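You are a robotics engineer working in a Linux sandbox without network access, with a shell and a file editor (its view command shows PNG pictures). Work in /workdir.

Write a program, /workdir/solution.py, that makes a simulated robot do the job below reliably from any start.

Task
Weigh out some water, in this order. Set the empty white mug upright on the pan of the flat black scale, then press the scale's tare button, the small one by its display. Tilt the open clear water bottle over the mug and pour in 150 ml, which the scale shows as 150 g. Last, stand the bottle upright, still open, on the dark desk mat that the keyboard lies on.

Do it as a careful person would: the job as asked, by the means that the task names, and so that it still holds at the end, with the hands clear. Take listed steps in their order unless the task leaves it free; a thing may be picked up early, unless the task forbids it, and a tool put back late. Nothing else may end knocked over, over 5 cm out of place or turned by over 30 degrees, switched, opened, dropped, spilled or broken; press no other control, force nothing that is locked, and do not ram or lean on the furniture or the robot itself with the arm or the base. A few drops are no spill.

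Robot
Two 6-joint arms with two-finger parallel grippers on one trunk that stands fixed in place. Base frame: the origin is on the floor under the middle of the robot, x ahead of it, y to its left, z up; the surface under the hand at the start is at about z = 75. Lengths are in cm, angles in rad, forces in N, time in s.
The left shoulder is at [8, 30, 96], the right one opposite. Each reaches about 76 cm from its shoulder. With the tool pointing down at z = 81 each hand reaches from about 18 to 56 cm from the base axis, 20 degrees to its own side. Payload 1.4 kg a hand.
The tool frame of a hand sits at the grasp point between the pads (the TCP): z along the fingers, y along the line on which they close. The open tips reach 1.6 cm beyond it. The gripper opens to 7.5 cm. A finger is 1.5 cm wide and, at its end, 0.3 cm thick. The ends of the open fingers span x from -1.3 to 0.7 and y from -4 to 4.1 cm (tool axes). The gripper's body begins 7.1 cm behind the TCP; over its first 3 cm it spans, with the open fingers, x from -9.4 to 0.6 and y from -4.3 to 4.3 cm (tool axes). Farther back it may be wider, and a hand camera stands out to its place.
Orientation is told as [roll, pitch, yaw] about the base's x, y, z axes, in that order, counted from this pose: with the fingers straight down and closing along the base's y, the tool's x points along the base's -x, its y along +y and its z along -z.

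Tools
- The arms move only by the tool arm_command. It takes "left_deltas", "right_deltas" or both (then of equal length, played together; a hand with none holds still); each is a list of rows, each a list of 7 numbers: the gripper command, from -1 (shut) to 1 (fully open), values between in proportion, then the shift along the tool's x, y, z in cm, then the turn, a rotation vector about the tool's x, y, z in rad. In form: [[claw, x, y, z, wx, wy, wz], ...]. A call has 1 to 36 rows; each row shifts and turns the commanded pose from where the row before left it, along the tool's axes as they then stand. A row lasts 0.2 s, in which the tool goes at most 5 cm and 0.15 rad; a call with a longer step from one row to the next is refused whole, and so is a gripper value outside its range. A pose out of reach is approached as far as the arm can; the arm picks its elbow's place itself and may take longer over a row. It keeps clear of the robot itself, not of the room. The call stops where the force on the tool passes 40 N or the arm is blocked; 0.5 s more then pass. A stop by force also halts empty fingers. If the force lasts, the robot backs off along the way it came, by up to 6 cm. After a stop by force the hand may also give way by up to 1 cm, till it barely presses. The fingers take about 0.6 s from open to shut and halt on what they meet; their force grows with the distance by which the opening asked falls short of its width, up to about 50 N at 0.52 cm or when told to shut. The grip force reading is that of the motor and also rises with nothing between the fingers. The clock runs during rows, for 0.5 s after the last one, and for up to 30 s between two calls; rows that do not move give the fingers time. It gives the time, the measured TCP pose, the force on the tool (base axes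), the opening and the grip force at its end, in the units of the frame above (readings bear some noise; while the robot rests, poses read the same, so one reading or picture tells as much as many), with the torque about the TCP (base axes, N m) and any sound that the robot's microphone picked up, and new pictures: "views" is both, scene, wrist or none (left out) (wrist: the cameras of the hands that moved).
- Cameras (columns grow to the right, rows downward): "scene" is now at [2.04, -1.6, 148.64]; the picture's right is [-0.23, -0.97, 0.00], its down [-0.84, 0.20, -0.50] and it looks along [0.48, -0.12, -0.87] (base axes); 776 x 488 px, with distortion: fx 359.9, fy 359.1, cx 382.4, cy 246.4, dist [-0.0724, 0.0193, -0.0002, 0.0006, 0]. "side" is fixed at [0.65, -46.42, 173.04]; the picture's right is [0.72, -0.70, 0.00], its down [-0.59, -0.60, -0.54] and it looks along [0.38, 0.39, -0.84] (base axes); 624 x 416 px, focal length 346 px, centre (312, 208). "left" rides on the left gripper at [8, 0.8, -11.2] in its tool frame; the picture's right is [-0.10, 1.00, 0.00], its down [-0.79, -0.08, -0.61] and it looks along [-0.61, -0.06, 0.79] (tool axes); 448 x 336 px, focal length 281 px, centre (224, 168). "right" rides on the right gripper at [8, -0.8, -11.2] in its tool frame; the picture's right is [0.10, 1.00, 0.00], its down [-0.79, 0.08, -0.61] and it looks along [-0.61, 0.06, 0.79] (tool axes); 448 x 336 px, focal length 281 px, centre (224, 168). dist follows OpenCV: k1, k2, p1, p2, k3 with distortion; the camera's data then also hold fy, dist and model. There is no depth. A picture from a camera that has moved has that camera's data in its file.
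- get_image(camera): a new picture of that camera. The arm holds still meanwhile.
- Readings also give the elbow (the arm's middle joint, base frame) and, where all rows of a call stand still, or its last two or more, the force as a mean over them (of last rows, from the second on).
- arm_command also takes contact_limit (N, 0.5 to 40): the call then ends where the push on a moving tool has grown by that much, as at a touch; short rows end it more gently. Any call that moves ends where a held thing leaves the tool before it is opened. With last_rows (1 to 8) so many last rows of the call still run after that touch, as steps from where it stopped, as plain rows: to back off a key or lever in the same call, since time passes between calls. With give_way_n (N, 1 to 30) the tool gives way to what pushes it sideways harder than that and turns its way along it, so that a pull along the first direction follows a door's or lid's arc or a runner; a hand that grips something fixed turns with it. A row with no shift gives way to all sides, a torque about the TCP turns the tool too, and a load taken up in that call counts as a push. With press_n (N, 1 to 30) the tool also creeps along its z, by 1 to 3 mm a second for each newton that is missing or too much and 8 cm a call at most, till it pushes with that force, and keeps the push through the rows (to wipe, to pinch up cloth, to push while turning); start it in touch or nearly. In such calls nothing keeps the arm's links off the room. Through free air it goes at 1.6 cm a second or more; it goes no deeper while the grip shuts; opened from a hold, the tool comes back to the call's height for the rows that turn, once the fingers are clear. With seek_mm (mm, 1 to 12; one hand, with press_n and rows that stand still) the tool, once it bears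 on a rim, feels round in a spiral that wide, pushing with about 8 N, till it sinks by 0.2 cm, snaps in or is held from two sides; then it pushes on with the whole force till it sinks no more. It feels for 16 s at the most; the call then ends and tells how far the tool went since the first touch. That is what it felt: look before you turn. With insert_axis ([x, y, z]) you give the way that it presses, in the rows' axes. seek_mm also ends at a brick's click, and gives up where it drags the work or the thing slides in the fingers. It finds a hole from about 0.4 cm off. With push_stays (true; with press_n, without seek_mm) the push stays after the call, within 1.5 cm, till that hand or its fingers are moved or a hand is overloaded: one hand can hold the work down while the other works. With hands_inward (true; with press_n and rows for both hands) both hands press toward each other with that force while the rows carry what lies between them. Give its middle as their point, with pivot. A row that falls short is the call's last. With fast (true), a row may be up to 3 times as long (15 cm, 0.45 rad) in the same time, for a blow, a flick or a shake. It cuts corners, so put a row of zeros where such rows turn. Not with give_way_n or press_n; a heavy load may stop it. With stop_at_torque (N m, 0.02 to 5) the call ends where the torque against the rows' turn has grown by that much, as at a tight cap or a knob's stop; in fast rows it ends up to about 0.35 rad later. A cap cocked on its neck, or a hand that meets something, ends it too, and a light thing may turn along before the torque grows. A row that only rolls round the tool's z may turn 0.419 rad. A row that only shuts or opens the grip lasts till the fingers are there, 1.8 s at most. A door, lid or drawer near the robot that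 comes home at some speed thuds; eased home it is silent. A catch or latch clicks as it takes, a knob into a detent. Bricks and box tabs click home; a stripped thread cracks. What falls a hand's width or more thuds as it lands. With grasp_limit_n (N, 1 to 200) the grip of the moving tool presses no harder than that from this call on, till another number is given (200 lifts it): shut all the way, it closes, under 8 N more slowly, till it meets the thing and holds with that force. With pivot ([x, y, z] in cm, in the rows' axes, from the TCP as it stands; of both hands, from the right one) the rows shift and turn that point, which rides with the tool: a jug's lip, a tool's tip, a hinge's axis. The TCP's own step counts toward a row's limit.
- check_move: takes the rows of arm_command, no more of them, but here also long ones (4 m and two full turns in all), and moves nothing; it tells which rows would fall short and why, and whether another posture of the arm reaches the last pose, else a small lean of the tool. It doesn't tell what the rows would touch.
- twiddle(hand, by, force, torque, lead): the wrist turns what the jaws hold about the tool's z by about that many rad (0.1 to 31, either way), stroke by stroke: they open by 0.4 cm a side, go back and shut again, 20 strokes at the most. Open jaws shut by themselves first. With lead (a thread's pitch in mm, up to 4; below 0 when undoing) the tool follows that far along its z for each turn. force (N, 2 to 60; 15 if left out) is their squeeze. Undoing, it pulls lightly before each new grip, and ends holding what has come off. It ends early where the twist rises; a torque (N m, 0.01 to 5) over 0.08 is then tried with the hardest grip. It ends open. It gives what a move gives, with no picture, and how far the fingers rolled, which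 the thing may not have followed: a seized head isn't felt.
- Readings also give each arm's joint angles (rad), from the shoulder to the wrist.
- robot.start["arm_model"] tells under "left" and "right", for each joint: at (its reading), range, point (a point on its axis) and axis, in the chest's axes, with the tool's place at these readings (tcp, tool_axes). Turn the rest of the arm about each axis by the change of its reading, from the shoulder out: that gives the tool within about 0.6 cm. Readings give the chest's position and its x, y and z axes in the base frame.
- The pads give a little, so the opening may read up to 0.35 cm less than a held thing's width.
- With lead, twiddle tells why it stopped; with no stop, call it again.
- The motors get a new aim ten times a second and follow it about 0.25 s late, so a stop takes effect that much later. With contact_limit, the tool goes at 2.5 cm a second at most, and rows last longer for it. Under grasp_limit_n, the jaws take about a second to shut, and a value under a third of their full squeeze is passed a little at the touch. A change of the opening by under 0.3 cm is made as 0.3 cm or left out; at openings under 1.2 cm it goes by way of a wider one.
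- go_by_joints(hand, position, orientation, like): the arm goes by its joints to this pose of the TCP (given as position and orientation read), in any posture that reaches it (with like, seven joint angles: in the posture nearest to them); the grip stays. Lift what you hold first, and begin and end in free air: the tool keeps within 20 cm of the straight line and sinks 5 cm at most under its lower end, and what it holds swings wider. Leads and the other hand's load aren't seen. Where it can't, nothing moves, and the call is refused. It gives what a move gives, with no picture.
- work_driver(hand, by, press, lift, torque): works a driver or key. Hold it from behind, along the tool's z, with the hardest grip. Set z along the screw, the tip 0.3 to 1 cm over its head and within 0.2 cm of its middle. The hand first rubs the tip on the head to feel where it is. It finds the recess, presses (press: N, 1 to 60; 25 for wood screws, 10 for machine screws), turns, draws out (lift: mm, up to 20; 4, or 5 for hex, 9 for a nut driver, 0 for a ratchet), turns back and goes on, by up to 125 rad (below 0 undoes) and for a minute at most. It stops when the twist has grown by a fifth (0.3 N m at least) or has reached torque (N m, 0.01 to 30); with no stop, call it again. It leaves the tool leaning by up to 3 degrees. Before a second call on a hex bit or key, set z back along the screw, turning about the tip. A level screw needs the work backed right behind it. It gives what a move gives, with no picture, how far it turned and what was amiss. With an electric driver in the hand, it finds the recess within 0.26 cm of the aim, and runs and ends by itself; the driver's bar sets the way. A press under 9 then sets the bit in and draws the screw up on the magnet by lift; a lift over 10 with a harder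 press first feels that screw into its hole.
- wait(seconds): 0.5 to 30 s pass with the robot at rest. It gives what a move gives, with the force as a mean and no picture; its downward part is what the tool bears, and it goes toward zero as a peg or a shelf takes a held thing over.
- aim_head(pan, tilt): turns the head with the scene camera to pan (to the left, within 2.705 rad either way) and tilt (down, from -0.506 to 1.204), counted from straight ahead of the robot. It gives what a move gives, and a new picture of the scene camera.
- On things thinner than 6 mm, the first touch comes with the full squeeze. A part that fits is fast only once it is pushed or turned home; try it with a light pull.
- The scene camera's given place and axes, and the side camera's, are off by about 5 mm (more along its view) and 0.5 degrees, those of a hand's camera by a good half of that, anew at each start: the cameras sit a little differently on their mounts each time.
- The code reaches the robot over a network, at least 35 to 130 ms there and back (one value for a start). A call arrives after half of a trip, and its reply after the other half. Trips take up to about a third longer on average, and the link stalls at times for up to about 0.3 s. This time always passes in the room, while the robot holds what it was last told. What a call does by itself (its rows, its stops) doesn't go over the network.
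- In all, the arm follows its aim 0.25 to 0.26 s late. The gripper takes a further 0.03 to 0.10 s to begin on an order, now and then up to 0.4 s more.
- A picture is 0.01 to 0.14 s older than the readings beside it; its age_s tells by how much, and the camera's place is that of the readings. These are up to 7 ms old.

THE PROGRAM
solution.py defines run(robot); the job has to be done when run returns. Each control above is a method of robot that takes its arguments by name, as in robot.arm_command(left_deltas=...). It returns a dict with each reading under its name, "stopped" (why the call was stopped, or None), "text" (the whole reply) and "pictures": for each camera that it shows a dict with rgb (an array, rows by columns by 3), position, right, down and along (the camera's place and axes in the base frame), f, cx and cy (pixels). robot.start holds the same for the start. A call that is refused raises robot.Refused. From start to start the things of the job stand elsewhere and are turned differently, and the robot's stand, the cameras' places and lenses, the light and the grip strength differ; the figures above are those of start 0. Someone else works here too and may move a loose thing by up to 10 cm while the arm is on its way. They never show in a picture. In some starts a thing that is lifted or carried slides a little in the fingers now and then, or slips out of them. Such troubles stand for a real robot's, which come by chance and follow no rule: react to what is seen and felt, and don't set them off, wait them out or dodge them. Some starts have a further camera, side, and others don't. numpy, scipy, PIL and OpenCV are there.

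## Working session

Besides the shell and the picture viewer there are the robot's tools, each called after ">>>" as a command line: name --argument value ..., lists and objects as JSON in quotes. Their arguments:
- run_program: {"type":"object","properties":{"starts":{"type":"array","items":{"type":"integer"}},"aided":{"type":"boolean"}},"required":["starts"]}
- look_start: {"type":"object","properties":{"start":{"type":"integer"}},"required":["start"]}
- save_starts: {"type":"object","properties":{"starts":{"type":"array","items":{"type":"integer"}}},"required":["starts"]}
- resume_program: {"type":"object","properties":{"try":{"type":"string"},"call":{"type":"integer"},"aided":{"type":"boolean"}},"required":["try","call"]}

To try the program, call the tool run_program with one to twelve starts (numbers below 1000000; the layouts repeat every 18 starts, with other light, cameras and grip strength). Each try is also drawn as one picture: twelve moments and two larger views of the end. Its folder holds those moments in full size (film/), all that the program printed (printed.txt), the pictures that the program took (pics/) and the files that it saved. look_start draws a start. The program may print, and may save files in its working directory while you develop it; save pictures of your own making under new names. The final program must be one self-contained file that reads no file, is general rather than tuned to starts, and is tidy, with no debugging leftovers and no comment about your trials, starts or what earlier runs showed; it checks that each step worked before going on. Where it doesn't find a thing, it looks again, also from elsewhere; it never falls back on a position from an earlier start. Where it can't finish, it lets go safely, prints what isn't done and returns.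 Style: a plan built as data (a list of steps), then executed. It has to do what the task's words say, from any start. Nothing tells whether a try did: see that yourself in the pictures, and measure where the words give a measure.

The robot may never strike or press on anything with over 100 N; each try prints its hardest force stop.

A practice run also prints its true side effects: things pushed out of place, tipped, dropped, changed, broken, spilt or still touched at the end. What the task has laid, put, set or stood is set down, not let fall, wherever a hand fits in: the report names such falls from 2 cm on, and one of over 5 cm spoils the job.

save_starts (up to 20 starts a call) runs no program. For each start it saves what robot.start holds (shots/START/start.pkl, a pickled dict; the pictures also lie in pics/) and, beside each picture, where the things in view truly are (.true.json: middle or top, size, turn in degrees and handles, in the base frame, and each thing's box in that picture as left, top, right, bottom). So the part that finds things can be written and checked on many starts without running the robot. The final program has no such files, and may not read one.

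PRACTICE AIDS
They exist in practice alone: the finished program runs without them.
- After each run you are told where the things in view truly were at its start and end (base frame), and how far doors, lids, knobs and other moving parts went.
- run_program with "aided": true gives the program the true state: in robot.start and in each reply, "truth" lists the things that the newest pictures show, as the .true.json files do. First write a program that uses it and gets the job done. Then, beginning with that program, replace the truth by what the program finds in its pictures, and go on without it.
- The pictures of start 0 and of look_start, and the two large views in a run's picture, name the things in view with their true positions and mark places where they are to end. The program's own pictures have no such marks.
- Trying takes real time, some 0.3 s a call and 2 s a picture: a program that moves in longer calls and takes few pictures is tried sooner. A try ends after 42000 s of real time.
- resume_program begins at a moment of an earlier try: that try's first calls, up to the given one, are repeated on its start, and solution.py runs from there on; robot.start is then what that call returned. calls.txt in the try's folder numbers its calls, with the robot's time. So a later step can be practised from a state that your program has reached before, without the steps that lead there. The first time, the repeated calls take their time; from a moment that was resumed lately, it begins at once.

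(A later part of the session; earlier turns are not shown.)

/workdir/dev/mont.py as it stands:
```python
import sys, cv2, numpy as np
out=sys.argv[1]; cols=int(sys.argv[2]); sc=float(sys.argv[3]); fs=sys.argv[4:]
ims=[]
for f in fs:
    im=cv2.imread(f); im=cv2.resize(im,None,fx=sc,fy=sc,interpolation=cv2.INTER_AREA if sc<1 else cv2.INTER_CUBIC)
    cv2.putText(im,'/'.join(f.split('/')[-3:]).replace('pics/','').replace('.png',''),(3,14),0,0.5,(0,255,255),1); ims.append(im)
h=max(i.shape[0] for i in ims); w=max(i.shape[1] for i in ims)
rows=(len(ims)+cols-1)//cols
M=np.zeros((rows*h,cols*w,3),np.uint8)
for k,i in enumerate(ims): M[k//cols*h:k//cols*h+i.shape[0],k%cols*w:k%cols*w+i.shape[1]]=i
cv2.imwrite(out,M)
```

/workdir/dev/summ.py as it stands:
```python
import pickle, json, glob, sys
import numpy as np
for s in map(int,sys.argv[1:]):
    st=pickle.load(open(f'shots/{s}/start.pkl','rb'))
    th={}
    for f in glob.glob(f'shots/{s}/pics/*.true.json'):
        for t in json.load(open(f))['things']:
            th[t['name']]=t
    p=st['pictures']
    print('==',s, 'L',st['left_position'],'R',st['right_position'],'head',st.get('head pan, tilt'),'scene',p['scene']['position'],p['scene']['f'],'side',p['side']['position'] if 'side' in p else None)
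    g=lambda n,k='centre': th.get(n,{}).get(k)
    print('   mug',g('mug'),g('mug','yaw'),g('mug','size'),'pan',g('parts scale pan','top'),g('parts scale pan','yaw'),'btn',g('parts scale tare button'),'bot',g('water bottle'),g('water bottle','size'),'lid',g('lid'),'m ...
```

```bash
cd /workdir; python3 dev/summ.py $(seq 18 35) | cut -c1-260;  python3 dev/mont.py dev/m1.png 3 0.7 shots/{18,19,20,21,22,23,24,25,26}/pics/000_scene.png; python3 dev/mont.py dev/m2.png 3 0.7 shots/{27,28,29,30,31,32,33,34,35}/pics/000_scene.png
```

```text
== 18 L [39.82, 30.04, 88.57] R [26.91, -58.82, 88.24] head None scene [ 26.05  19.05 226.62] 613.6 side [ -1.02 155.17 152.5 ]
   mug [49.5, -43.3, 79.7] -69.0 [11.6, 7.8, 9.5] pan [49.8, -11.0, 76.8] -90.0 btn [39.4, -16.5, 76.9] bot [34.9, 13.0, 85.6] [6.4, 6.4, 21.3] lid [40.0, 25.0, 75.6] mat [70.9, 26.5, 75.1] -93.0
== 19 L [39.67, 30.25, 88.51] R [39.72, -29.98, 88.46] head [0.169, 0.991] scene [  2.51   1.22 149.03] 399.6 side [ 80.72 -46.05 154.68]
   mug [47.3, -23.6, 79.7] -47.0 [11.6, 7.8, 9.5] pan [44.8, -1.0, 76.8] -90.0 btn [34.4, -6.5, 76.9] bot [42.4, 16.8, 85.6] [6.4, 6.4, 21.3] lid [35.0, 35.0, 75.6] mat [65.9, 36.5, 75.1] -93.0
== 20 L [39.73, 29.92, 88.51] R [39.75, -29.84, 88.47] head None scene [ 29.31   7.18 189.69] 478.3 side [109.81  70.5  140.53]
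   mug [36.2, -27.8, 79.7] -82.0 [11.6, 7.8, 9.5] pan [44.8, -1.0, 76.8] -90.0 btn [34.4, -6.5, 76.9] bot [34.7, 13.6, 85.6] [6.4, 6.4, 21.3] lid [35.0, 35.0, 75.6] mat [65.9, 36.5, 75.1] -93.0
== 21 L [49.81, 29.71, 87.78] R [32.7, -53.67, 88.59] head None scene [ 79.42  -9.35 194.23] 485.8 side [ 103.51 -104.91  167.92]
   mug [46.4, -31.2, 79.7] -120.0 [11.6, 7.8, 9.5] pan [54.8, -1.0, 76.8] -90.0 btn [44.4, -6.5, 76.9] bot [38.9, 27.2, 85.6] [6.4, 6.4, 21.3] lid [45.0, 35.0, 75.6] mat [75.9, 36.5, 75.1] -93.0
== 22 L [39.75, 30.04, 88.49] R [39.73, -29.94, 88.42] head [0.229, 1.033] scene [  2.16   1.57 148.74] 385.3 side [112.86  58.14 146.82]
   mug [42.8, -24.7, 79.7] 158.0 [11.6, 7.8, 9.5] pan [49.8, -6.0, 76.8] -90.0 btn [39.4, -11.5, 76.9] bot [49.4, 15.1, 85.6] [6.4, 6.4, 21.3] lid [40.0, 30.0, 75.6] mat [70.9, 31.5, 75.1] -93.0
== 23 L [40.39, 29.95, 88.98] R [39.74, -29.95, 88.42] head None scene [ 46.5   28.4  184.41] 392.3 side [112.26 -24.63 150.64]
   mug [53.1, -20.6, 79.7] 57.0 [11.6, 7.8, 9.5] pan [49.8, -1.0, 76.8] -90.0 btn [39.4, -6.5, 76.9] bot [45.5, 21.2, 85.6] [6.4, 6.4, 21.3] lid [40.0, 35.0, 75.6] mat [70.9, 36.5, 75.1] -93.0
== 24 L [39.66, 30.06, 88.47] R [39.41, -30.31, 88.42] head None scene [ 48.11  17.28 182.67] 403.9 side [-28.76 -73.64 141.26]
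   mug [59.1, -30.7, 79.7] -4.0 [11.6, 7.8, 9.5] pan [54.8, -11.0, 76.8] -90.0 btn [44.4, -16.5, 76.9] bot [40.4, 11.4, 85.6] [6.4, 6.4, 21.3] lid [45.0, 25.0, 75.6] mat [75.9, 26.5, 75.1] -93.0
== 25 L [39.94, 30.05, 88.97] R [28.83, -57.55, 88.88] head None scene [ 44.62  10.81 193.55] 403.6 side [109.17 -64.65 149.44]
   mug [47.9, -31.2, 79.7] -32.0 [11.6, 7.8, 9.5] pan [49.8, -11.0, 76.8] -90.0 btn [39.4, -16.5, 76.9] bot [37.1, 10.6, 85.6] [6.4, 6.4, 21.3] lid [40.0, 25.0, 75.6] mat [70.9, 26.5, 75.1] -93.0
== 26 L [39.36, 29.74, 88.94] R [39.73, -30.29, 88.41] head None scene [ 61.48  44.33 182.89] 398.0 side [109.42  11.   164.49]
   mug [41.2, -28.3, 79.7] 0.0 [11.6, 7.8, 9.5] pan [44.8, -1.0, 76.8] -90.0 btn [34.4, -6.5, 76.9] bot [30.9, 13.4, 85.6] [6.4, 6.4, 21.3] lid [35.0, 35.0, 75.6] mat [65.9, 36.5, 75.1] -93.0
== 27 L [49.68, 30.29, 85.66] R [39.74, -30.31, 88.44] head None scene [ 77.93  17.02 180.23] 441.9 side [ -11.86 -107.06  193.15]
   mug [45.2, -19.9, 79.7] -142.0 [11.6, 7.8, 9.5] pan [44.8, -1.0, 76.8] -90.0 btn [34.4, -6.5, 76.9] bot [39.3, 27.1, 85.6] [6.4, 6.4, 21.3] lid [35.0, 35.0, 75.6] mat [65.9, 36.5, 75.1] -93.0
== 28 L [39.68, 29.96, 88.52] R [39.65, -30.3, 88.4] head None scene [ 15.28  12.43 200.14] 566.3 side [128.23  37.42 147.66]
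   mug [52.9, 8.7, 79.7] 123.0 [11.6, 7.8, 9.5] pan [39.5, 31.0, 76.8] -45.0 btn [36.0, 19.7, 76.9] bot [17.0, 51.0, 85.6] [6.4, 6.4, 21.3] lid [7.1, 49.5, 75.6] mat [27.8, 72.4, 75.1] -48.0
== 29 L [39.82, 30.09, 88.56] R [26.86, -58.83, 88.1] head None scene [ 27.26  13.72 191.71] 477.0 side [116.23 -30.1  167.36]
   mug [44.9, -40.7, 79.7] 25.0 [11.6, 7.8, 9.5] pan [49.8, -11.0, 76.8] -90.0 btn [39.4, -16.5, 76.9] bot [36.2, 12.8, 85.6] [6.4, 6.4, 21.3] lid [40.0, 25.0, 75.6] mat [70.9, 26.5, 75.1] -93.0
== 30 L [39.34, 30.05, 88.85] R [30.54, -55.73, 88.7] head None scene [  8.26   6.   224.47] 613.6 side [ 65.32 -77.   164.7 ]
   mug [57.9, -31.2, 79.7] -103.0 [11.6, 7.8, 9.5] pan [54.8, -6.0, 76.8] -90.0 btn [44.4, -11.5, 76.9] bot [53.4, 10.3, 85.6] [6.4, 6.4, 21.3] lid [45.0, 30.0, 75.6] mat [75.9, 31.5, 75.1] -93.0
== 31 L [39.64, 30.06, 88.45] R [39.77, -29.97, 88.42] head None scene [ 27.85  20.51 182.42] 453.0 side [108.38 -35.14 141.34]
   mug [45.4, -28.2, 79.7] 1.0 [11.6, 7.8, 9.5] pan [44.8, -6.0, 76.8] -90.0 btn [34.4, -11.5, 76.9] bot [32.9, 16.0, 85.6] [6.4, 6.4, 21.3] lid [35.0, 30.0, 75.6] mat [65.9, 31.5, 75.1] -93.0
== 32 L [30.49, 30.0, 88.47] R [39.81, -29.95, 88.45] head None scene [ 55.47  26.88 190.53] 392.0 side [ 71.26  91.08 200.36]
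   mug [48.1, -25.6, 79.7] 55.0 [11.6, 7.8, 9.5] pan [54.8, -1.0, 76.8] -90.0 btn [44.4, -6.5, 76.9] bot [46.6, 23.0, 85.6] [6.4, 6.4, 21.3] lid [45.0, 35.0, 75.6] mat [75.9, 36.5, 75.1] -93.0
== 33 L [39.62, 30.07, 88.49] R [27.59, -57.79, 88.72] head None scene [ 57.17  11.7  232.3 ] 561.7 side [108.05  49.95 166.3 ]
   mug [47.7, -37.2, 79.7] 58.0 [11.6, 7.8, 9.5] pan [54.8, -11.0, 76.8] -90.0 btn [44.4, -16.5, 76.9] bot [42.9, 13.7, 85.6] [6.4, 6.4, 21.3] lid [45.0, 25.0, 75.6] mat [75.9, 26.5, 75.1] -93.0
== 34 L [39.68, 29.93, 88.42] R [31.86, -54.5, 88.7] head None scene [ 45.42  13.65 198.08] 434.2 side [ 54.93 -90.39 144.46]
   mug [50.6, -32.8, 79.7] -166.0 [11.6, 7.8, 9.5] pan [54.8, -1.0, 76.8] -90.0 btn [44.4, -6.5, 76.9] bot [44.9, 21.1, 85.6] [6.4, 6.4, 21.3] lid [45.0, 35.0, 75.6] mat [75.9, 36.5, 75.1] -93.0
== 35 L [39.4, 30.04, 88.85] R [28.71, -57.37, 88.79] head None scene [ 58.1    7.88 197.01] 456.6 side [ 59.08 -92.07 144.85]
   mug [48.4, -35.9, 79.7] 17.0 [11.6, 7.8, 9.5] pan [49.8, -6.0, 76.8] -90.0 btn [39.4, -11.5, 76.9] bot [48.4, 7.1, 85.6] [6.4, 6.4, 21.3] lid [40.0, 30.0, 75.6] mat [70.9, 31.5, 75.1] -93.0
```

View /workdir/dev/m1.png

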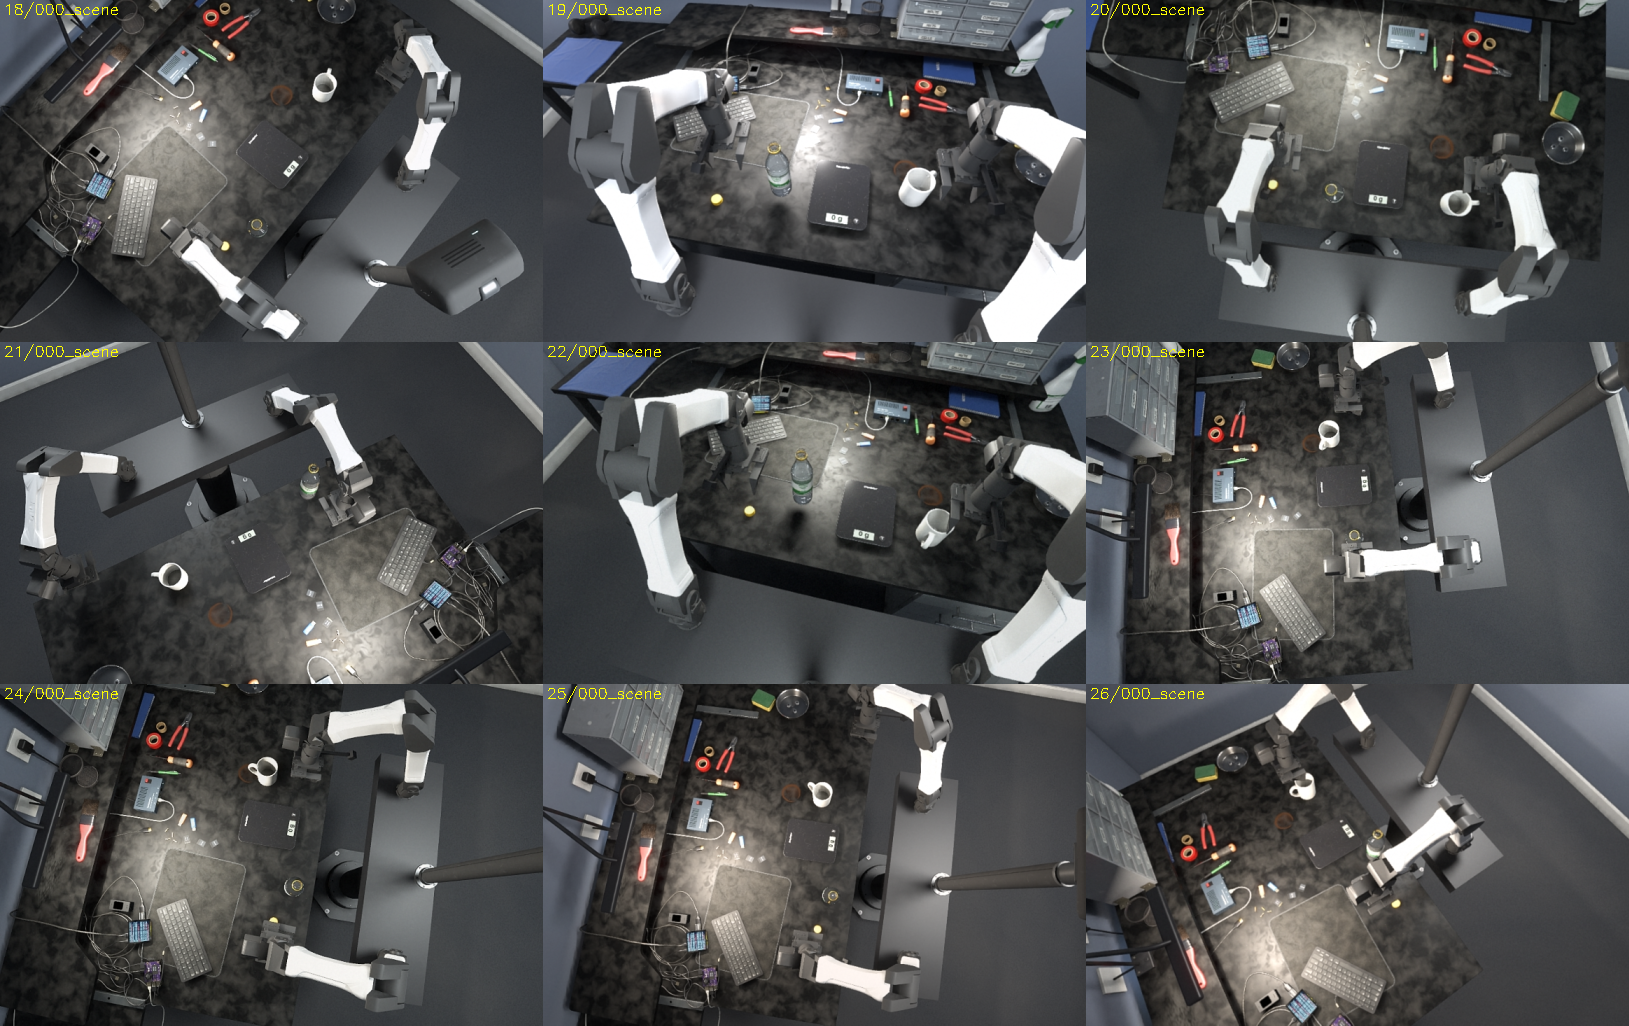

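```bash
cd /workdir; cat > solution.py <<'E'
import numpy as np, pickle, os, sys, time
from scipy.spatial.transform import Rotation as Rot
R0=np.diag([-1.,1,-1])
def pose(r,h):
    T=np.eye(4); T[:3,:3]=Rot.from_euler('xyz',r[h+'_orientation']).as_matrix()@R0; T[:3,3]=r[h+'_position']; return T
def show(tag,r):
    print(tag,r['time_s'],r['stopped'],'R',r['right_position'],r['right_orientation'],r['right_wrist_force'],r['right_joint angles'],r['right_gripper_width'])
def run(robot):
    print(os.getcwd(), os.listdir('.'), os.path.exists('/workdir/dev'), sys.argv, __file__)
    print([a for a in dir(robot) if not a.startswith('_')])
    r=robot.start; show('start',r)
    r=robot.arm_command(right_deltas=[[1,0,0,-4,0,0,0]]*3); show('up12',r); print(r['text']); print(r.keys())
    for i in range(3):
        r=robot.arm_command(right_deltas=[[1,0,0,0,0,0,0]]); show('zero',r)
    r=robot.wait(seconds=2); show('wait',r)
    for i in range(4):
        r=robot.arm_command(right_deltas=[[1,0,0.3,0,0,0,0]]); show('y+.3',r)
    for i in range(4):
        r=robot.arm_command(right_deltas=[[1,0,-0.3,0,0,0,0]]); show('y-.3',r)
    for i in range(4):
        r=robot.arm_command(right_deltas=[[1,0,0,-0.3,0,0,0]]); show('up.3',r)
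    for i in range(4):
        r=robot.arm_command(right_deltas=[[1,0,0,0.3,0,0,0]]); show('dn.3',r)
    for i in range(4):
        r=robot.arm_command(right_deltas=[[1,0,0,0,0,0,0.01]]); show('rz.01',r)
    for i in range(4):
        r=robot.arm_command(right_deltas=[[1,0,0,0,0,0,-0.01]]); show('rz-.01',r)
    r=robot.arm_command(right_deltas=[[1,0,4.8,0,0,0,0]]*5,views='wrist'); show('y+24',r); print(r['text']); print(r.get('truth'))
    r=robot.arm_command(right_deltas=[[-1,2,0,2,0,0,0]]*4,views='wrist'); show('dn',r)
    print(robot.check_move(right_deltas=[[1,0,0,0,0,-1.2,0]])['text'])
    t=r['time_s']
    r=robot.get_image(camera='right'); print(r.keys(), r['text'])
    r=robot.get_image(camera='scene'); print(r['text'])
    r=robot.get_image(camera='left'); print(r['text'])
    try:
        r=robot.aim_head(pan=0,tilt=1.0); print(r['text'])
    except Exception as e: print('head',repr(e))
    pickle.dump(r,open('last.pkl','wb'))
E
```

```text
(no output)
```

>>> run_program --starts '[1]' --aided true

```text
start 1: the program ran to its end; ended at 28 s after 36 calls; force stops 0; side effects: none; picture: runs/004_start1/film.png
truly, at the start (base frame, cm): mug middle [47.3, -23.6, 79.7], turned -47.0 degrees; parts scale pan top [44.8, -1.0, 76.8], turned -90.0 degrees; parts scale tare button middle [34.4, -6.5, 76.9], slid to -0.0 (shut 0.0, open 0.2); water bottle middle [42.4, 16.8, 85.6], turned -88.0 degrees; desk mat middle [65.9, 36.5, 75.1], turned -93.0 degrees; lid middle [35.0, 35.0, 75.6], turned -90.0 degrees; space bar middle [62.4, 45.8, 76.2], slid to -0.0 (shut 0.0, open 0.2); Alt Gr key middle [65.5, 40.8, 76.2], slid to -0.0 (shut 0.0, open 0.2); right Ctrl key middle [66.7, 39.0, 76.2], slid to -0.0 (shut 0.0, open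 0.2); Alt key middle [59.4, 50.6, 76.2], slid to -0.0 (shut 0.0, open 0.2); left arrow key middle [67.3, 37.2, 76.2], slid to -0.0 (shut 0.0, open 0.2); Menu key middle [58.4, 52.2, 76.1], slid to -0.0 (shut 0.0, open 0.2); down arrow key middle [68.2, 35.6, 76.2], slid to -0.0 (shut 0.0, open 0.2); parts scale middle [43.0, -1.0, 75.9], turned -90.0 degrees; N key middle [64.9, 45.2, 76.4], slid to -0.0 (shut 0.0, open 0.2); B key middle [63.9, 46.7, 76.4], slid to -0.0 (shut 0.0, open 0.2)
truly, at the end (base frame, cm): mug middle [47.3, -23.6, 79.7], turned -47.0 degrees; parts scale pan top [44.8, -1.0, 76.8], turned -90.0 degrees; parts scale tare button middle [34.4, -6.5, 76.9], slid to -0.0 (shut 0.0, open 0.2); water bottle middle [42.4, 16.8, 85.6], turned -88.0 degrees; desk mat middle [65.9, 36.5, 75.1], turned -93.0 degrees; lid middle [35.0, 35.0, 75.6], turned -90.0 degrees; parts scale middle [43.0, -1.0, 75.9], turned -90.0 degrees; space bar middle [62.4, 45.8, 76.2], slid to -0.0 (shut 0.0, open 0.2); Alt Gr key middle [65.5, 40.8, 76.2], slid to -0.0 (shut 0.0, open 0.2); right Ctrl key middle [66.7, 39.0, 76.2], slid to -0.0 (shut 0.0, open 0.2); left arrow key middle [67.3, 37.2, 76.2], slid to -0.0 (shut 0.0, open 0.2); Alt key middle [59.4, 50.6, 76.2], slid to -0.0 (shut 0.0, open 0.2); Menu key middle [58.4, 52.2, 76.1], slid to -0.0 (shut 0.0, open 0.2); down arrow key middle [68.2, 35.6, 76.2], slid to -0.0 (shut 0.0, open 0.2); N key middle [64.9, 45.2, 76.4], slid to -0.0 (shut 0.0, open 0.2); B key middle [63.9, 46.7, 76.4], slid to -0.0 (shut 0.0, open 0.2)
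truly, parts that move: parts scale tare button slides from 0 (shut) to 2 (open) mm: -0 at the start, -0 to -0 on the way, -0 at the end; space bar slides from 0 (shut) to 2 (open) mm: -0 at the start, -0 to -0 on the way, -0 at the end; Alt Gr key slides from 0 (shut) to 2 (open) mm: -0 at the start, -0 to -0 on the way, -0 at the end; right Ctrl key slides from 0 (shut) to 2 (open) mm: -0 at the start, -0 to -0 on the way, -0 at the end; Alt key slides from 0 (shut) to 2 (open) mm: -0 at the start, -0 to -0 on the way, -0 at the end; left arrow key slides from 0 (shut) to 2 (open) mm: -0 at the start, -0 to -0 on the way, -0 at the end; Menu key slides from 0 (shut) to 2 (open) mm: -0 at the start, -0 to -0 on the way, -0 at the end; down arrow key slides from 0 (shut) to 2 (open) mm: -0 at the start, -0 to -0 on the way, -0 at the end
s scale tare button', 'centre': [34.4, -6.5, 76.9], 'handles': [[34.4, -6.5, 77.1]], 'moves': 'slides', 'axis': [0.0, 0.0, -1.0], 'now': -0.0, 'shut_open': [0.0, 0.2]}, {'name': 'water bottle', 'centre': [42.4, 16.8, 85.6], 'size': [6.4, 6.4, 21.3], 'yaw': -88.0, 'tilt': 0, 'foot_top_z': [75.0, 96.3]}, {'name': 'desk mat', 'centre': [65.9, 36.5, 75.1], 'size': [43.0, 32.2, 0.3], 'yaw': -93.0, 'tilt': 0, 'foot_top_z': [75.0, 75.3]}, {'name': 'lid', 'centre': [35.0, 35.0, 75.6], 'size': [3.2, 3.2, 1.3], 'yaw': -90.0, 'tilt': 0, 'foot_top_z': [75.0, 76.3]}, {'name': 'parts scale', 'centre': [43.0, -1.0, 75.9], 'size': [17.0, 22.0, 1.8], 'yaw': -90.0, 'tilt': 0, 'foot_top_z': [75.0, 76.8]}, {'name': 'space bar', 'centre': [62.4, 45.8, 76.2], 'handles': [[62.4, 45.8, 76.3]], 'moves': 'slides', 'axis': [0.1, 0.06, -0.99], 'now': -0.0, 'shut_open': [0.0, 0.2]}, {'name': 'Alt Gr key', 'centre': [65.5, 40.8, 76.2], 'handles': [[65.5, 40.8, 76.3]],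 'moves': 'slides', 'axis': [0.1, 0.06, -0.99], 'now': -0.0, 'shut_open': [0.0, 0.2]}, {'name': 'right Ctrl key', 'centre': [66.7, 39.0, 76.2], 'handles': [[66.7, 39.0, 76.3]], 'moves': 'slides', 'axis': [0.1, 0.06, -0.99], 'now': -0.0, 'shut_open': [0.0, 0.2]}, {'name': 'left arrow key', 'centre': [67.3, 37.2, 76.2], 'handles': [[67.3, 37.2, 76.3]], 'moves': 'slides', 'axis': [0.1, 0.06, -0.99], 'now': -0.0, 'shut_open': [0.0, 0.2]}, {'name': 'Alt key', 'centre': [59.4, 50.6, 76.2], 'handles': [[59.4, 50.6, 76.3]], 'moves': 'slides', 'axis': [0.1, 0.06, -0.99], 'now': -0.0, 'shut_open': [0.0, 0.2]}, {'name': 'Menu key', 'centre': [58.4, 52.2, 76.1], 'handles': [[58.4, 52.2, 76.3]], 'moves': 'slides', 'axis': [0.1, 0.06, -0.99], 'now': -0.0, 'shut_open': [0.0, 0.2]}, {'name': 'down arrow key', 'centre': [68.2, 35.6, 76.2], 'handles': [[68.2, 35.6, 76.3]], 'moves': 'slides', 'axis': [0.1, 0.06, -0.99], 'now': -0.0, 'shut_open': [0.0, 0.2]}, {'name': 'N key', 'centre': [64.9, 45.2, 76.4], 'handles': [[64.9, 45.1, 76.5]], 'moves': 'slides', 'axis': [0.1, 0.06, -0.99], 'now': -0.0, 'shut_open': [0.0, 0.2]}, {'name': 'B key', 'centre': [63.9, 46.7, 76.4], 'handles': [[63.9, 46.7, 76.5]], 'moves': 'slides', 'axis': [0.1, 0.06, -0.99], 'now': -0.0, 'shut_open': [0.0, 0.2]}]
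dn 27.8 None R [31.64, -14.58, 91.18] [-0.002, -0.005, 0.012] [5.6, 1.9, 0.2] [0.478, 0.278, 0.0, 1.78, 1.08, 1.576, 0.464] 0.0
every row is in reach
dict_keys(['stopped', 'text', 'taken', 'truth', 'pictures']) taken
taken
taken
head Refused('no such method')
```

```bash
cd /workdir; ls runs/004_start1 runs/004_start1/*/ | head -50; cut -c1-230 runs/004_start1/printed.txt | head -80; head -5 runs/004_start1/calls.txt | cut -c1-200
```

```text
runs/004_start1:
calls.txt
film
film.png
last.pkl
pics
printed.txt
solution.py

runs/004_start1/film/:
00_0s.png
01_6s.png
02_6s.png
03_12s.png
04_17s.png
05_17s.png
06_23s.png
07_23s.png
08_28s.png
09_28s.png
10_28s.png
11_28s.png

runs/004_start1/pics/:
000_left.json
000_left.png
000_right.json
000_right.png
000_scene.json
000_scene.png
000_side.json
000_side.png
034_right.json
034_right.png
035_right.json
035_right.png
038_right.json
038_right.png
039_scene.json
039_scene.png
040_left.json
040_left.png
['Refused', 'start']
start 0.0 None R [39.75, -29.99, 88.42] [-0.007, 0.0, 0.009] [-0.4, 0.4, 0.4] [0.005, 0.468, 0.0, 1.628, 1.045, 1.578, -0.005] 7.51
up12 1.2 None R [39.62, -29.95, 99.75] [-0.007, 0.005, 0.01] [-2.2, -0.3, -2.8] [0.007, 0.438, 0.0, 1.22, 1.489, 1.578, -0.005] 7.51
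time_s: 1.2
left_position: [39.68, 30.09, 88.48]
left_orientation: [-0.007, 0.002, -0.002]
left_wrist_force: [0.0, -0.2, 1.0]
left_wrist_torque: [0.02, -0.02, -0.03]
left_gripper_width: 7.51
left_grasp_force: 0.0
left_joint angles: [-0.005, 0.468, 0.0, 1.627, 1.049, 1.564, -0.007]
left_elbow: [19.9, 30.1, 119.61]
right_position: [39.62, -29.95, 99.75]
right_orientation: [-0.007, 0.005, 0.01]
right_wrist_force: [-2.2, -0.3, -2.8]
right_wrist_torque: [-0.02, -0.06, 0.02]
right_gripper_width: 7.51
right_grasp_force: 0.1
right_joint angles: [0.007, 0.438, 0.0, 1.22, 1.489, 1.578, -0.005]
right_elbow: [19.2, -29.91, 119.91]
right joints allow a turn about the tool's z of: [2.094, -2.094]
chest position: [-0.01, 0.02, 95.99]
chest axes: [[1.0, 0.0, 0.0], [0.0, 1.0, 0.0], [0.0, 0.0, 1.0]]
dict_keys(['stopped', 'text', 'time_s', 'left_position', 'left_orientation', 'left_wrist_force', 'left_wrist_torque', 'left_gripper_width', 'left_grasp_force', 'left_joint angles', 'left_elbow', 'right_position', 'right_orientatio
zero 2.0 None R [39.63, -29.98, 99.76] [-0.007, 0.005, 0.01] [-0.7, -0.1, -1.8] [0.005, 0.438, 0.0, 1.22, 1.489, 1.578, -0.005] 7.51
zero 2.8 None R [39.63, -29.98, 99.76] [-0.007, 0.003, 0.01] [-0.9, 0.0, -2.1] [0.005, 0.438, 0.0, 1.22, 1.489, 1.578, -0.005] 7.51
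zero 3.6 None R [39.63, -29.98, 99.76] [-0.007, 0.003, 0.01] [-0.4, 0.3, -1.1] [0.005, 0.438, 0.0, 1.218, 1.489, 1.578, -0.005] 7.51
wait 6.1 None R [39.64, -29.98, 99.77] [-0.007, 0.003, 0.01] [-1.3, -0.1, -1.6] [0.005, 0.438, 0.0, 1.218, 1.489, 1.578, -0.005] 7.51
y+.3 6.9 None R [39.64, -29.82, 99.88] [-0.007, 0.003, 0.01] [-3.6, -0.5, -2.1] [0.009, 0.438, 0.0, 1.215, 1.492, 1.578, 0.0] 7.51
y+.3 7.7 None R [39.71, -29.46, 100.11] [-0.007, -0.002, 0.011] [-4.2, -1.2, -2.9] [0.017, 0.438, 0.0, 1.203, 1.497, 1.578, 0.007] 7.51
y+.3 8.5 None R [39.69, -29.21, 100.14] [-0.007, -0.002, 0.012] [-2.6, -0.2, -2.3] [0.024, 0.438, 0.0, 1.203, 1.499, 1.578, 0.014] 7.51
y+.3 9.3 None R [39.69, -28.87, 100.3] [-0.007, -0.003, 0.012] [-3.8, 0.4, -1.8] [0.035, 0.438, 0.0, 1.196, 1.504, 1.578, 0.023] 7.51
y-.3 10.1 None R [39.7, -28.93, 100.3] [-0.007, -0.003, 0.011] [-2.6, -0.4, -2.8] [0.033, 0.438, 0.0, 1.196, 1.504, 1.578, 0.021] 7.51
y-.3 10.8 None R [39.65, -29.1, 100.33] [-0.007, -0.002, 0.011] [-4.3, 0.3, -2.0] [0.028, 0.438, 0.0, 1.194, 1.508, 1.578, 0.017] 7.51
y-.3 11.6 None R [39.67, -29.54, 100.33] [-0.007, -0.002, 0.007] [-2.0, 0.0, -1.9] [0.016, 0.438, 0.0, 1.194, 1.506, 1.578, 0.009] 7.51
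y-.3 12.4 None R [39.67, -29.77, 100.32] [-0.007, -0.002, 0.007] [-0.7, 0.5, -1.0] [0.01, 0.438, 0.0, 1.194, 1.506, 1.578, 0.003] 7.51
up.3 13.2 None R [39.64, -29.77, 100.59] [-0.007, -0.002, 0.007] [-3.2, 1.3, -2.3] [0.01, 0.44, 0.0, 1.183, 1.518, 1.578, 0.003] 7.51
up.3 14.0 None R [39.68, -29.77, 100.98] [-0.007, -0.007, 0.007] [-4.4, -0.2, -3.1] [0.01, 0.44, 0.0, 1.166, 1.529, 1.578, 0.003] 7.51
up.3 14.8 None R [39.68, -29.78, 100.99] [-0.007, -0.007, 0.007] [-0.8, -0.2, -0.2] [0.01, 0.438, 0.0, 1.166, 1.529, 1.578, 0.003] 7.51
up.3 15.5 None R [39.69, -29.78, 100.99] [-0.007, -0.007, 0.007] [-1.7, 0.1, -0.3] [0.01, 0.438, 0.0, 1.166, 1.529, 1.578, 0.003] 7.51
dn.3 16.3 None R [39.68, -29.78, 100.85] [-0.007, -0.007, 0.005] [3.2, -0.2, 1.4] [0.01, 0.438, 0.0, 1.173, 1.524, 1.578, 0.003] 7.51
dn.3 17.2 None R [39.63, -29.79, 100.45] [-0.007, -0.002, 0.005] [3.5, 0.5, 2.7] [0.01, 0.438, 0.0, 1.19, 1.511, 1.578, 0.003] 7.51
dn.3 18.0 None R [39.7, -29.8, 100.19] [-0.007, -0.004, 0.005] [4.0, 0.6, 1.4] [0.01, 0.438, 0.0, 1.201, 1.501, 1.578, 0.003] 7.51
dn.3 18.8 None R [39.73, -29.78, 99.91] [-0.007, -0.002, 0.005] [3.2, 1.1, 1.7] [0.009, 0.438, 0.0, 1.213, 1.489, 1.578, 0.003] 7.51
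rz.01 19.6 None R [39.73, -29.78, 99.91] [-0.007, -0.002, 0.005] [2.6, 1.2, 2.1] [0.009, 0.438, 0.0, 1.213, 1.489, 1.578, 0.003] 7.51
rz.01 20.3 None R [39.63, -29.78, 99.67] [-0.007, 0.002, -0.002] [6.6, 0.3, 2.9] [0.009, 0.435, 0.0, 1.227, 1.482, 1.578, 0.01] 7.51
rz.01 21.1 None R [39.64, -29.8, 99.65] [-0.007, 0.002, -0.009] [3.1, 0.3, 0.0] [0.007, 0.436, 0.0, 1.227, 1.482, 1.578, 0.017] 7.51
rz.01 21.9 None R [39.64, -29.79, 99.64] [-0.007, 0.0, -0.017] [4.7, 0.0, 1.6] [0.007, 0.435, 0.0, 1.227, 1.48, 1.578, 0.024] 7.51
rz-.01 22.7 None R [39.65, -29.76, 99.63] [-0.007, 0.0, -0.015] [6.9, -0.6, 2.9] [0.009, 0.435, 0.0, 1.229, 1.48, 1.578, 0.024] 7.51
rz-.01 23.5 None R [39.65, -29.79, 99.61] [-0.007, 0.0, -0.009] [5.7, 0.2, 1.7] [0.009, 0.435, 0.0, 1.229, 1.478, 1.578, 0.017] 7.51
rz-.01 24.2 None R [39.65, -29.82, 99.63] [-0.011, 0.002, -0.005] [0.9, 0.4, 0.0] [0.009, 0.436, 0.0, 1.229, 1.478, 1.581, 0.014] 7.51
rz-.01 25.0 None R [39.7, -29.81, 99.61] [-0.009, -0.002, -0.002] [4.2, 0.7, 1.3] [0.009, 0.435, 0.0, 1.23, 1.475, 1.58, 0.01] 7.51
y+24 26.4 None R [39.18, -14.2, 99.77] [0.002, -0.016, 0.016] [-1.1, 0.3, 0.0] [0.401, 0.546, 0.0, 1.052, 1.527, 1.574, 0.386] 7.51
time_s: 26.4
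left_position: [39.68, 30.09, 88.48]
left_orientation: [-0.007, 0.002, -0.002]
left_wrist_force: [0.2, 0.2, -0.4]
left_wrist_torque: [0.02, -0.01, 0.03]
left_gripper_width: 7.51
left_grasp_force: 0.0
left_joint angles: [-0.005, 0.468, 0.0, 1.627, 1.049, 1.564, -0.007]
left_elbow: [19.9, 30.1, 119.61]
right_position: [39.18, -14.2, 99.77]
right_orientation: [0.002, -0.016, 0.016]
right_wrist_force: [-1.1, 0.3, 0.0]
right_wrist_torque: [0.03, 0.06, 0.06]
right_gripper_width: 7.51
right_grasp_force: 0.0
right_joint angles: [0.401, 0.546, 0.0, 1.052, 1.527, 1.574, 0.386]
right_elbow: [20.5, -23.89, 118.47]
right hand out of reach, approached as far as the arm can: row 4 (row 4: joint 4 at its end (1 is at the shoulder); short by 3.6 cm and 0.0 rad)
right joints allow a turn about the tool's z of: [1.571, -2.443]
chest position: [-0.01, 0.02, 95.99]
chest axes: [[1.0, 0.0001, 0.0], [-0.0001, 1.0, 0.0], [0.0, 0.0, 1.0]]
[{'name': 'mug', 'centre': [47.3, -23.6, 79.7], 'size': [11.6, 7.8, 9.5], 'yaw': -47.0, 'tilt': 0, 'foot_top_z': [75.0, 84.5], 'handles': [[51.0, -27.5, 80.5]]}, {'name': 'parts scale pan', 'top': [44.8, -1.0, 76.8], 'size': [14.6
dn 27.8 None R [31.64, -14.58, 91.18] [-0.002, -0.005, 0.012] [5.6, 1.9, 0.2] [0.478, 0.278, 0.0, 1.78, 1.08, 1.576, 0.464] 0.0
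every row is in reach
dict_keys(['stopped', 'text', 'taken', 'truth', 'pictures']) taken
taken
1 1.2 s arm_command
2 2.0 s arm_command
3 2.8 s arm_command
4 3.6 s arm_command
5 6.1 s wait
```

```bash
cd /workdir; python3 dev/mont.py dev/m1.png 2 1.6 runs/004_start1/pics/{034_right,035_right,040_left,000_right}.png
```

```text
(no output)
```

View /workdir/dev/m1.png

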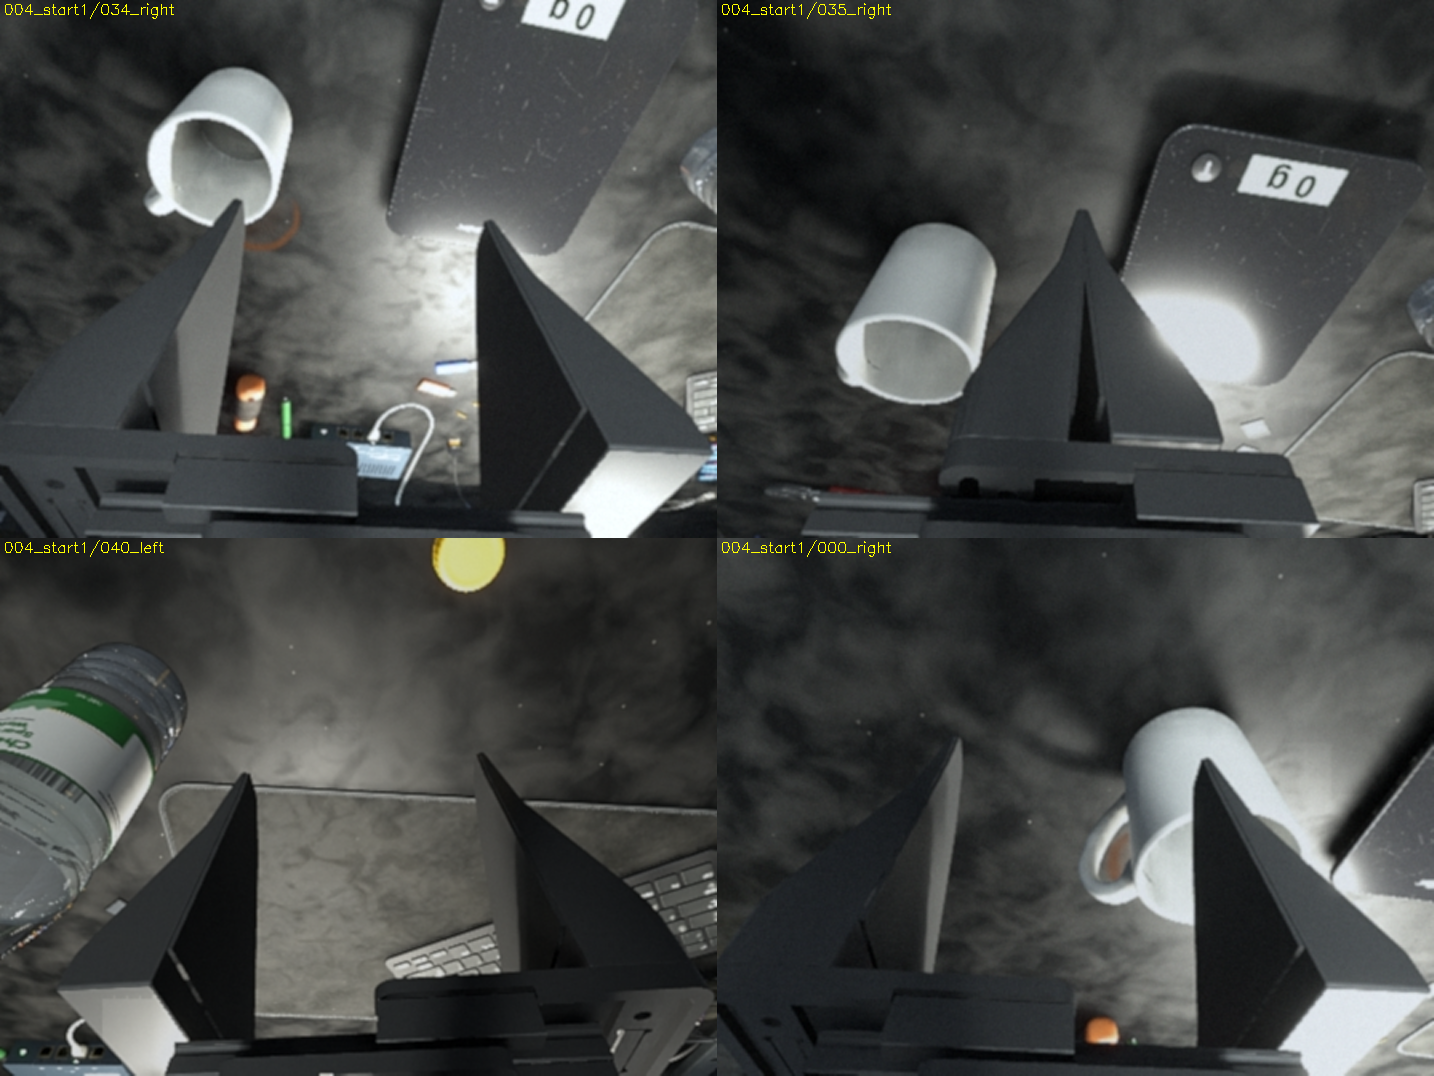

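```bash
cd /workdir; cat > dev/geo.py <<'E'
import pickle, numpy as np, cv2
from scipy.spatial.transform import Rotation as Rot
R0=np.diag([-1.,1,-1])
def pose(r,h):
    T=np.eye(4); T[:3,:3]=Rot.from_euler('xyz',r[h+'_orientation']).as_matrix()@R0; T[:3,3]=r[h+'_position']; return T
def proj(p,X):
    X=np.asarray(X,float); d=X-p['position']; x=d@p['right']/(d@p['along']); y=d@p['down']/(d@p['along'])
    if 'dist' in p:
        k1,k2,p1,p2,k3=p['dist']; r2=x*x+y*y; g=1+k1*r2+k2*r2*r2
        x,y=x*g+2*p1*x*y+p2*(r2+2*x*x), y*g+p1*(r2+2*y*y)+2*p2*x*y
    return np.stack([p['f']*x+p['cx'],p.get('fy',p['f'])*y+p['cy']],-1)
def start(s): return pickle.load(open(f'/workdir/shots/{s}/start.pkl','rb'))
E
cat > dev/t1.py <<'E'
from geo import *
out=[]
for s,c,h in [(6,'side','right'),(9,'side','right'),(1,'side','left'),(5,'side','left'),(10,'side','left'),(16,'side','left')]:
    st=start(s); p=st['pictures'][c]; T=pose(st,h)
    ctr=proj(p,(T@[-2,0,-11,1])[:3]); d=(T[:3,3]-p['position'])@p['along']; k=520/(38*p['f']/d)
    M=np.array([[k,0,260-k*ctr[0]],[0,k,260-k*ctr[1]]])
    im=cv2.warpAffine(p['rgb'][...,::-1],M,(520,520),flags=cv2.INTER_CUBIC); im=(255*(im/255.)**0.6).astype(np.uint8)
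    def line(a,b,col):
        u=proj(p,[(T@[*a,1])[:3],(T@[*b,1])[:3]])@M[:,:2].T+M[:,2]; cv2.line(im,tuple(u[0].astype(int)),tuple(u[1].astype(int)),col,1)
    for z in(-7.1,-10.1):
        q=[(-9.4,-4.3,z),(-9.4,4.3,z),(.6,4.3,z),(.6,-4.3,z)]
        for i in range(4): line(q[i],q[(i+1)%4],(0,255,0))
    line((0,-4,1.6),(0,4,1.6),(0,0,255)); line((8,0,-11.2),(0,0,-11.2),(255,255,0)); line((-4.4,0,-7),(-4.4,0,-24),(255,0,255));line((-4.4,0,-16.7),(-14.4,0,-16.7),(255,0,255))
    out.append(im)
cv2.imwrite('m1.png',np.vstack([np.hstack(out[:3]),np.hstack(out[3:])]))
E
cd dev; python3 t1.py
```

```text
(no output)
```

View /workdir/dev/m1.png

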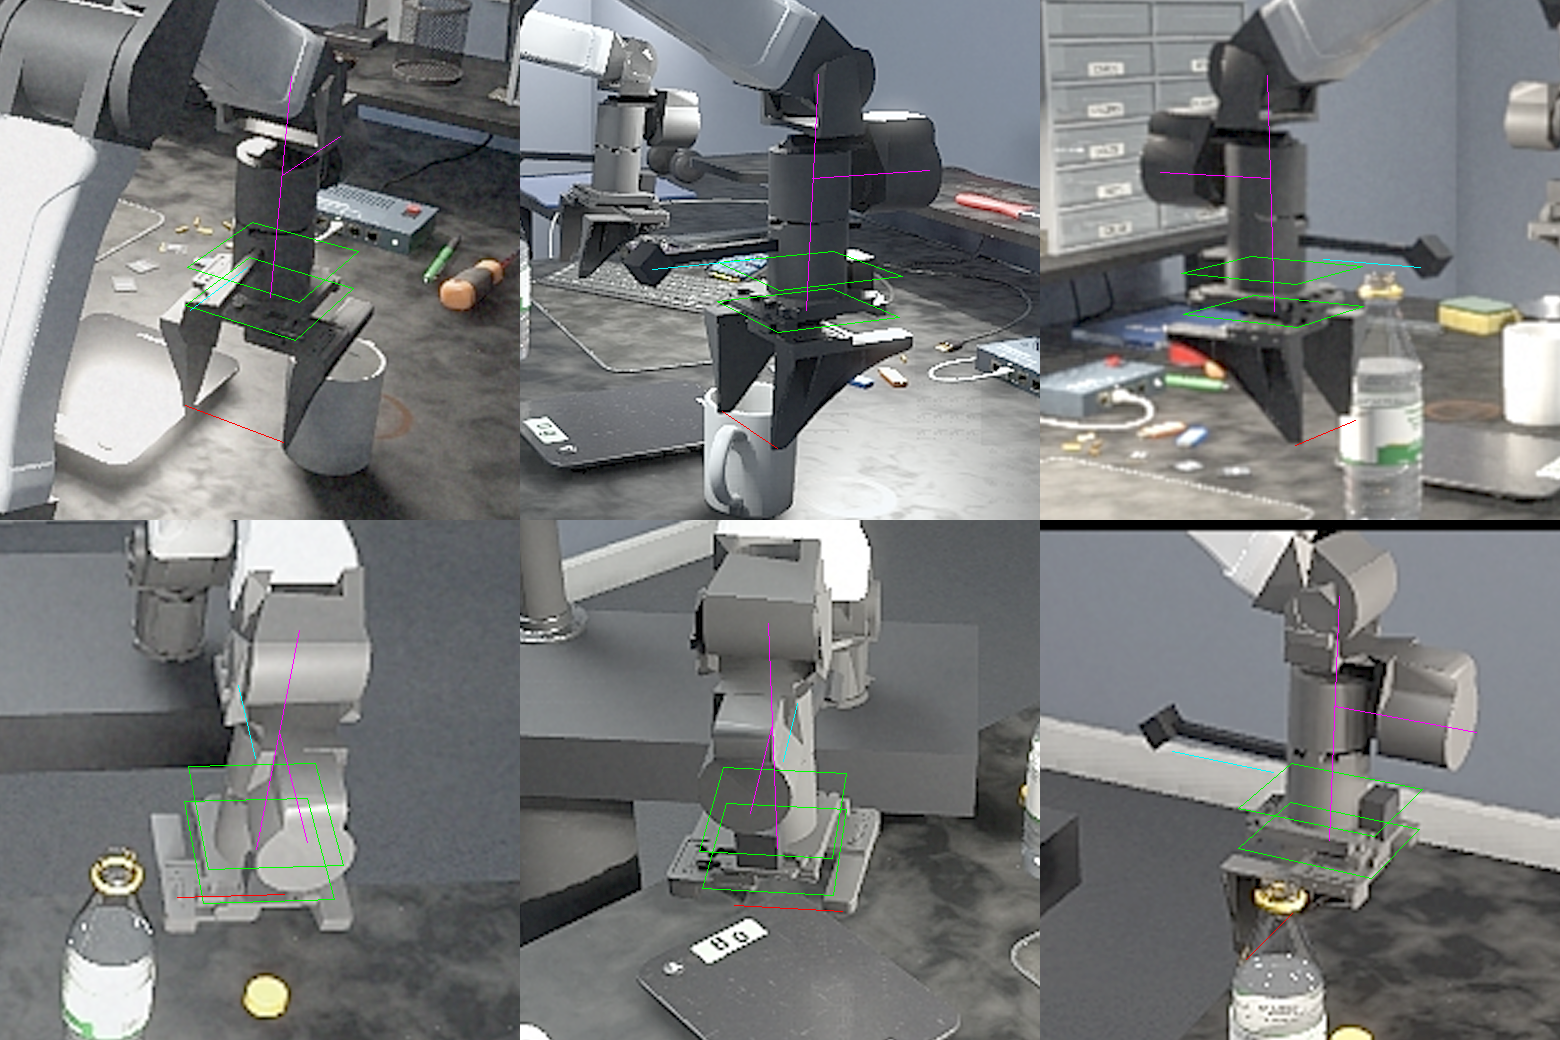

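```bash
cd /workdir/dev; cat >> geo.py <<'E'
import json, glob
def truth(s):
    th={}
    for f in glob.glob(f'/workdir/shots/{s}/pics/*.true.json'):
        for t in json.load(open(f))['things']: th[t['name']]=t
    return th
def bench(s):
    t=truth(s)['parts scale pan']; a=np.radians(t['yaw']+90); B=np.eye(4); B[:3,:3]=Rot.from_euler('z',a).as_matrix(); B[:2,3]=t['top'][:2]; return B
def ortho(p,B,z,x0,x1,y0,y1,k):
    xs=x1-(np.arange(int((x1-x0)*k))+.5)/k; ys=y1-(np.arange(int((y1-y0)*k))+.5)/k
    X,Y=np.meshgrid(xs,ys,indexing='ij'); P=np.stack([X,Y,np.full_like(X,z)],-1)@B[:3,:3].T+B[:3,3]
    u=proj(p,P).astype(np.float32); return cv2.remap(p['rgb'],u[...,0],u[...,1],cv2.INTER_CUBIC)
E
cat > t1.py <<'E'
from geo import *
ims=[ortho(start(s)['pictures']['scene'],bench(s),75,-35,65,-75,85,9) for s in list(range(36))]
M=np.median(ims,0).astype(np.uint8)[...,::-1].copy()
for x in range(-30,65,10): cv2.line(M,(0,(65-x)*9),(12,(65-x)*9),(0,255,255),1); cv2.putText(M,str(x),(14,(65-x)*9+4),0,.45,(0,255,255))
for y in range(-70,85,10): cv2.line(M,((85-y)*9,0),((85-y)*9,12),(0,255,255),1); cv2.putText(M,str(y),((85-y)*9-10,26),0,.45,(0,255,255))
cv2.imwrite('m1.png',M)
def ray(p,u,v): 
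    d=p['along']+p['right']*(u-p['cx'])/p['f']+p['down']*(v-p['cy'])/p['f']; return d/np.linalg.norm(d)
def tri(obs,frame=True):
    A=np.zeros((3,3)); b=np.zeros(3)
    for s,c,u,v in obs:
        p=start(s)['pictures'][c]; Bi=np.linalg.inv(bench(s)) if frame else np.eye(4)
        d=Bi[:3,:3]@ray(p,u,v); o=Bi[:3,:3]@p['position']+Bi[:3,3]; Q=np.eye(3)-np.outer(d,d); A+=Q; b+=Q@o
    return np.linalg.solve(A,b).round(1)
f=lambda x,y,c,r:((x-562*c)/.9,(y-374*r)/.9)
print('lamp end R',tri([(5,'side',*f(1362,660,2,1)),(6,'side',*f(408,793,0,2)),(4,'side',*f(973,436,1,1)),(2,'side',*f(1322,192,2,0))]))
print('lamp end R',tri([(5,'side',*f(1362,660,2,1)),(6,'side',*f(408,793,0,2)),(4,'side',*f(973,436,1,1))]))
print('lamp end L',tri([(5,'side',*f(1612,660,2,1)),(6,'side',*f(322,787,0,2)),(4,'side',*f(911,415,1,1)),(2,'side',*f(1322,192,2,0))]))
print('plate front left',tri([(1,'side',*f(882,238,1,0)),(3,'side',*f(449,568,0,1)),(5,'side',*f(1480,462,2,1))][:2],False))
print('plate back left',tri([(1,'side',*f(1030,264,1,0)),(3,'side',*f(508,541,0,1))][:2],False))
E
python3 t1.py
```

```text
lamp end R [ 45.4  12.9 118.7]
lamp end R [ 47.    7.3 122. ]
lamp end L [ 47.3  35.3 121.3]
plate front left [15.9 43.6 86.7]
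plate back left [-8.4 42.7 85.9]
```

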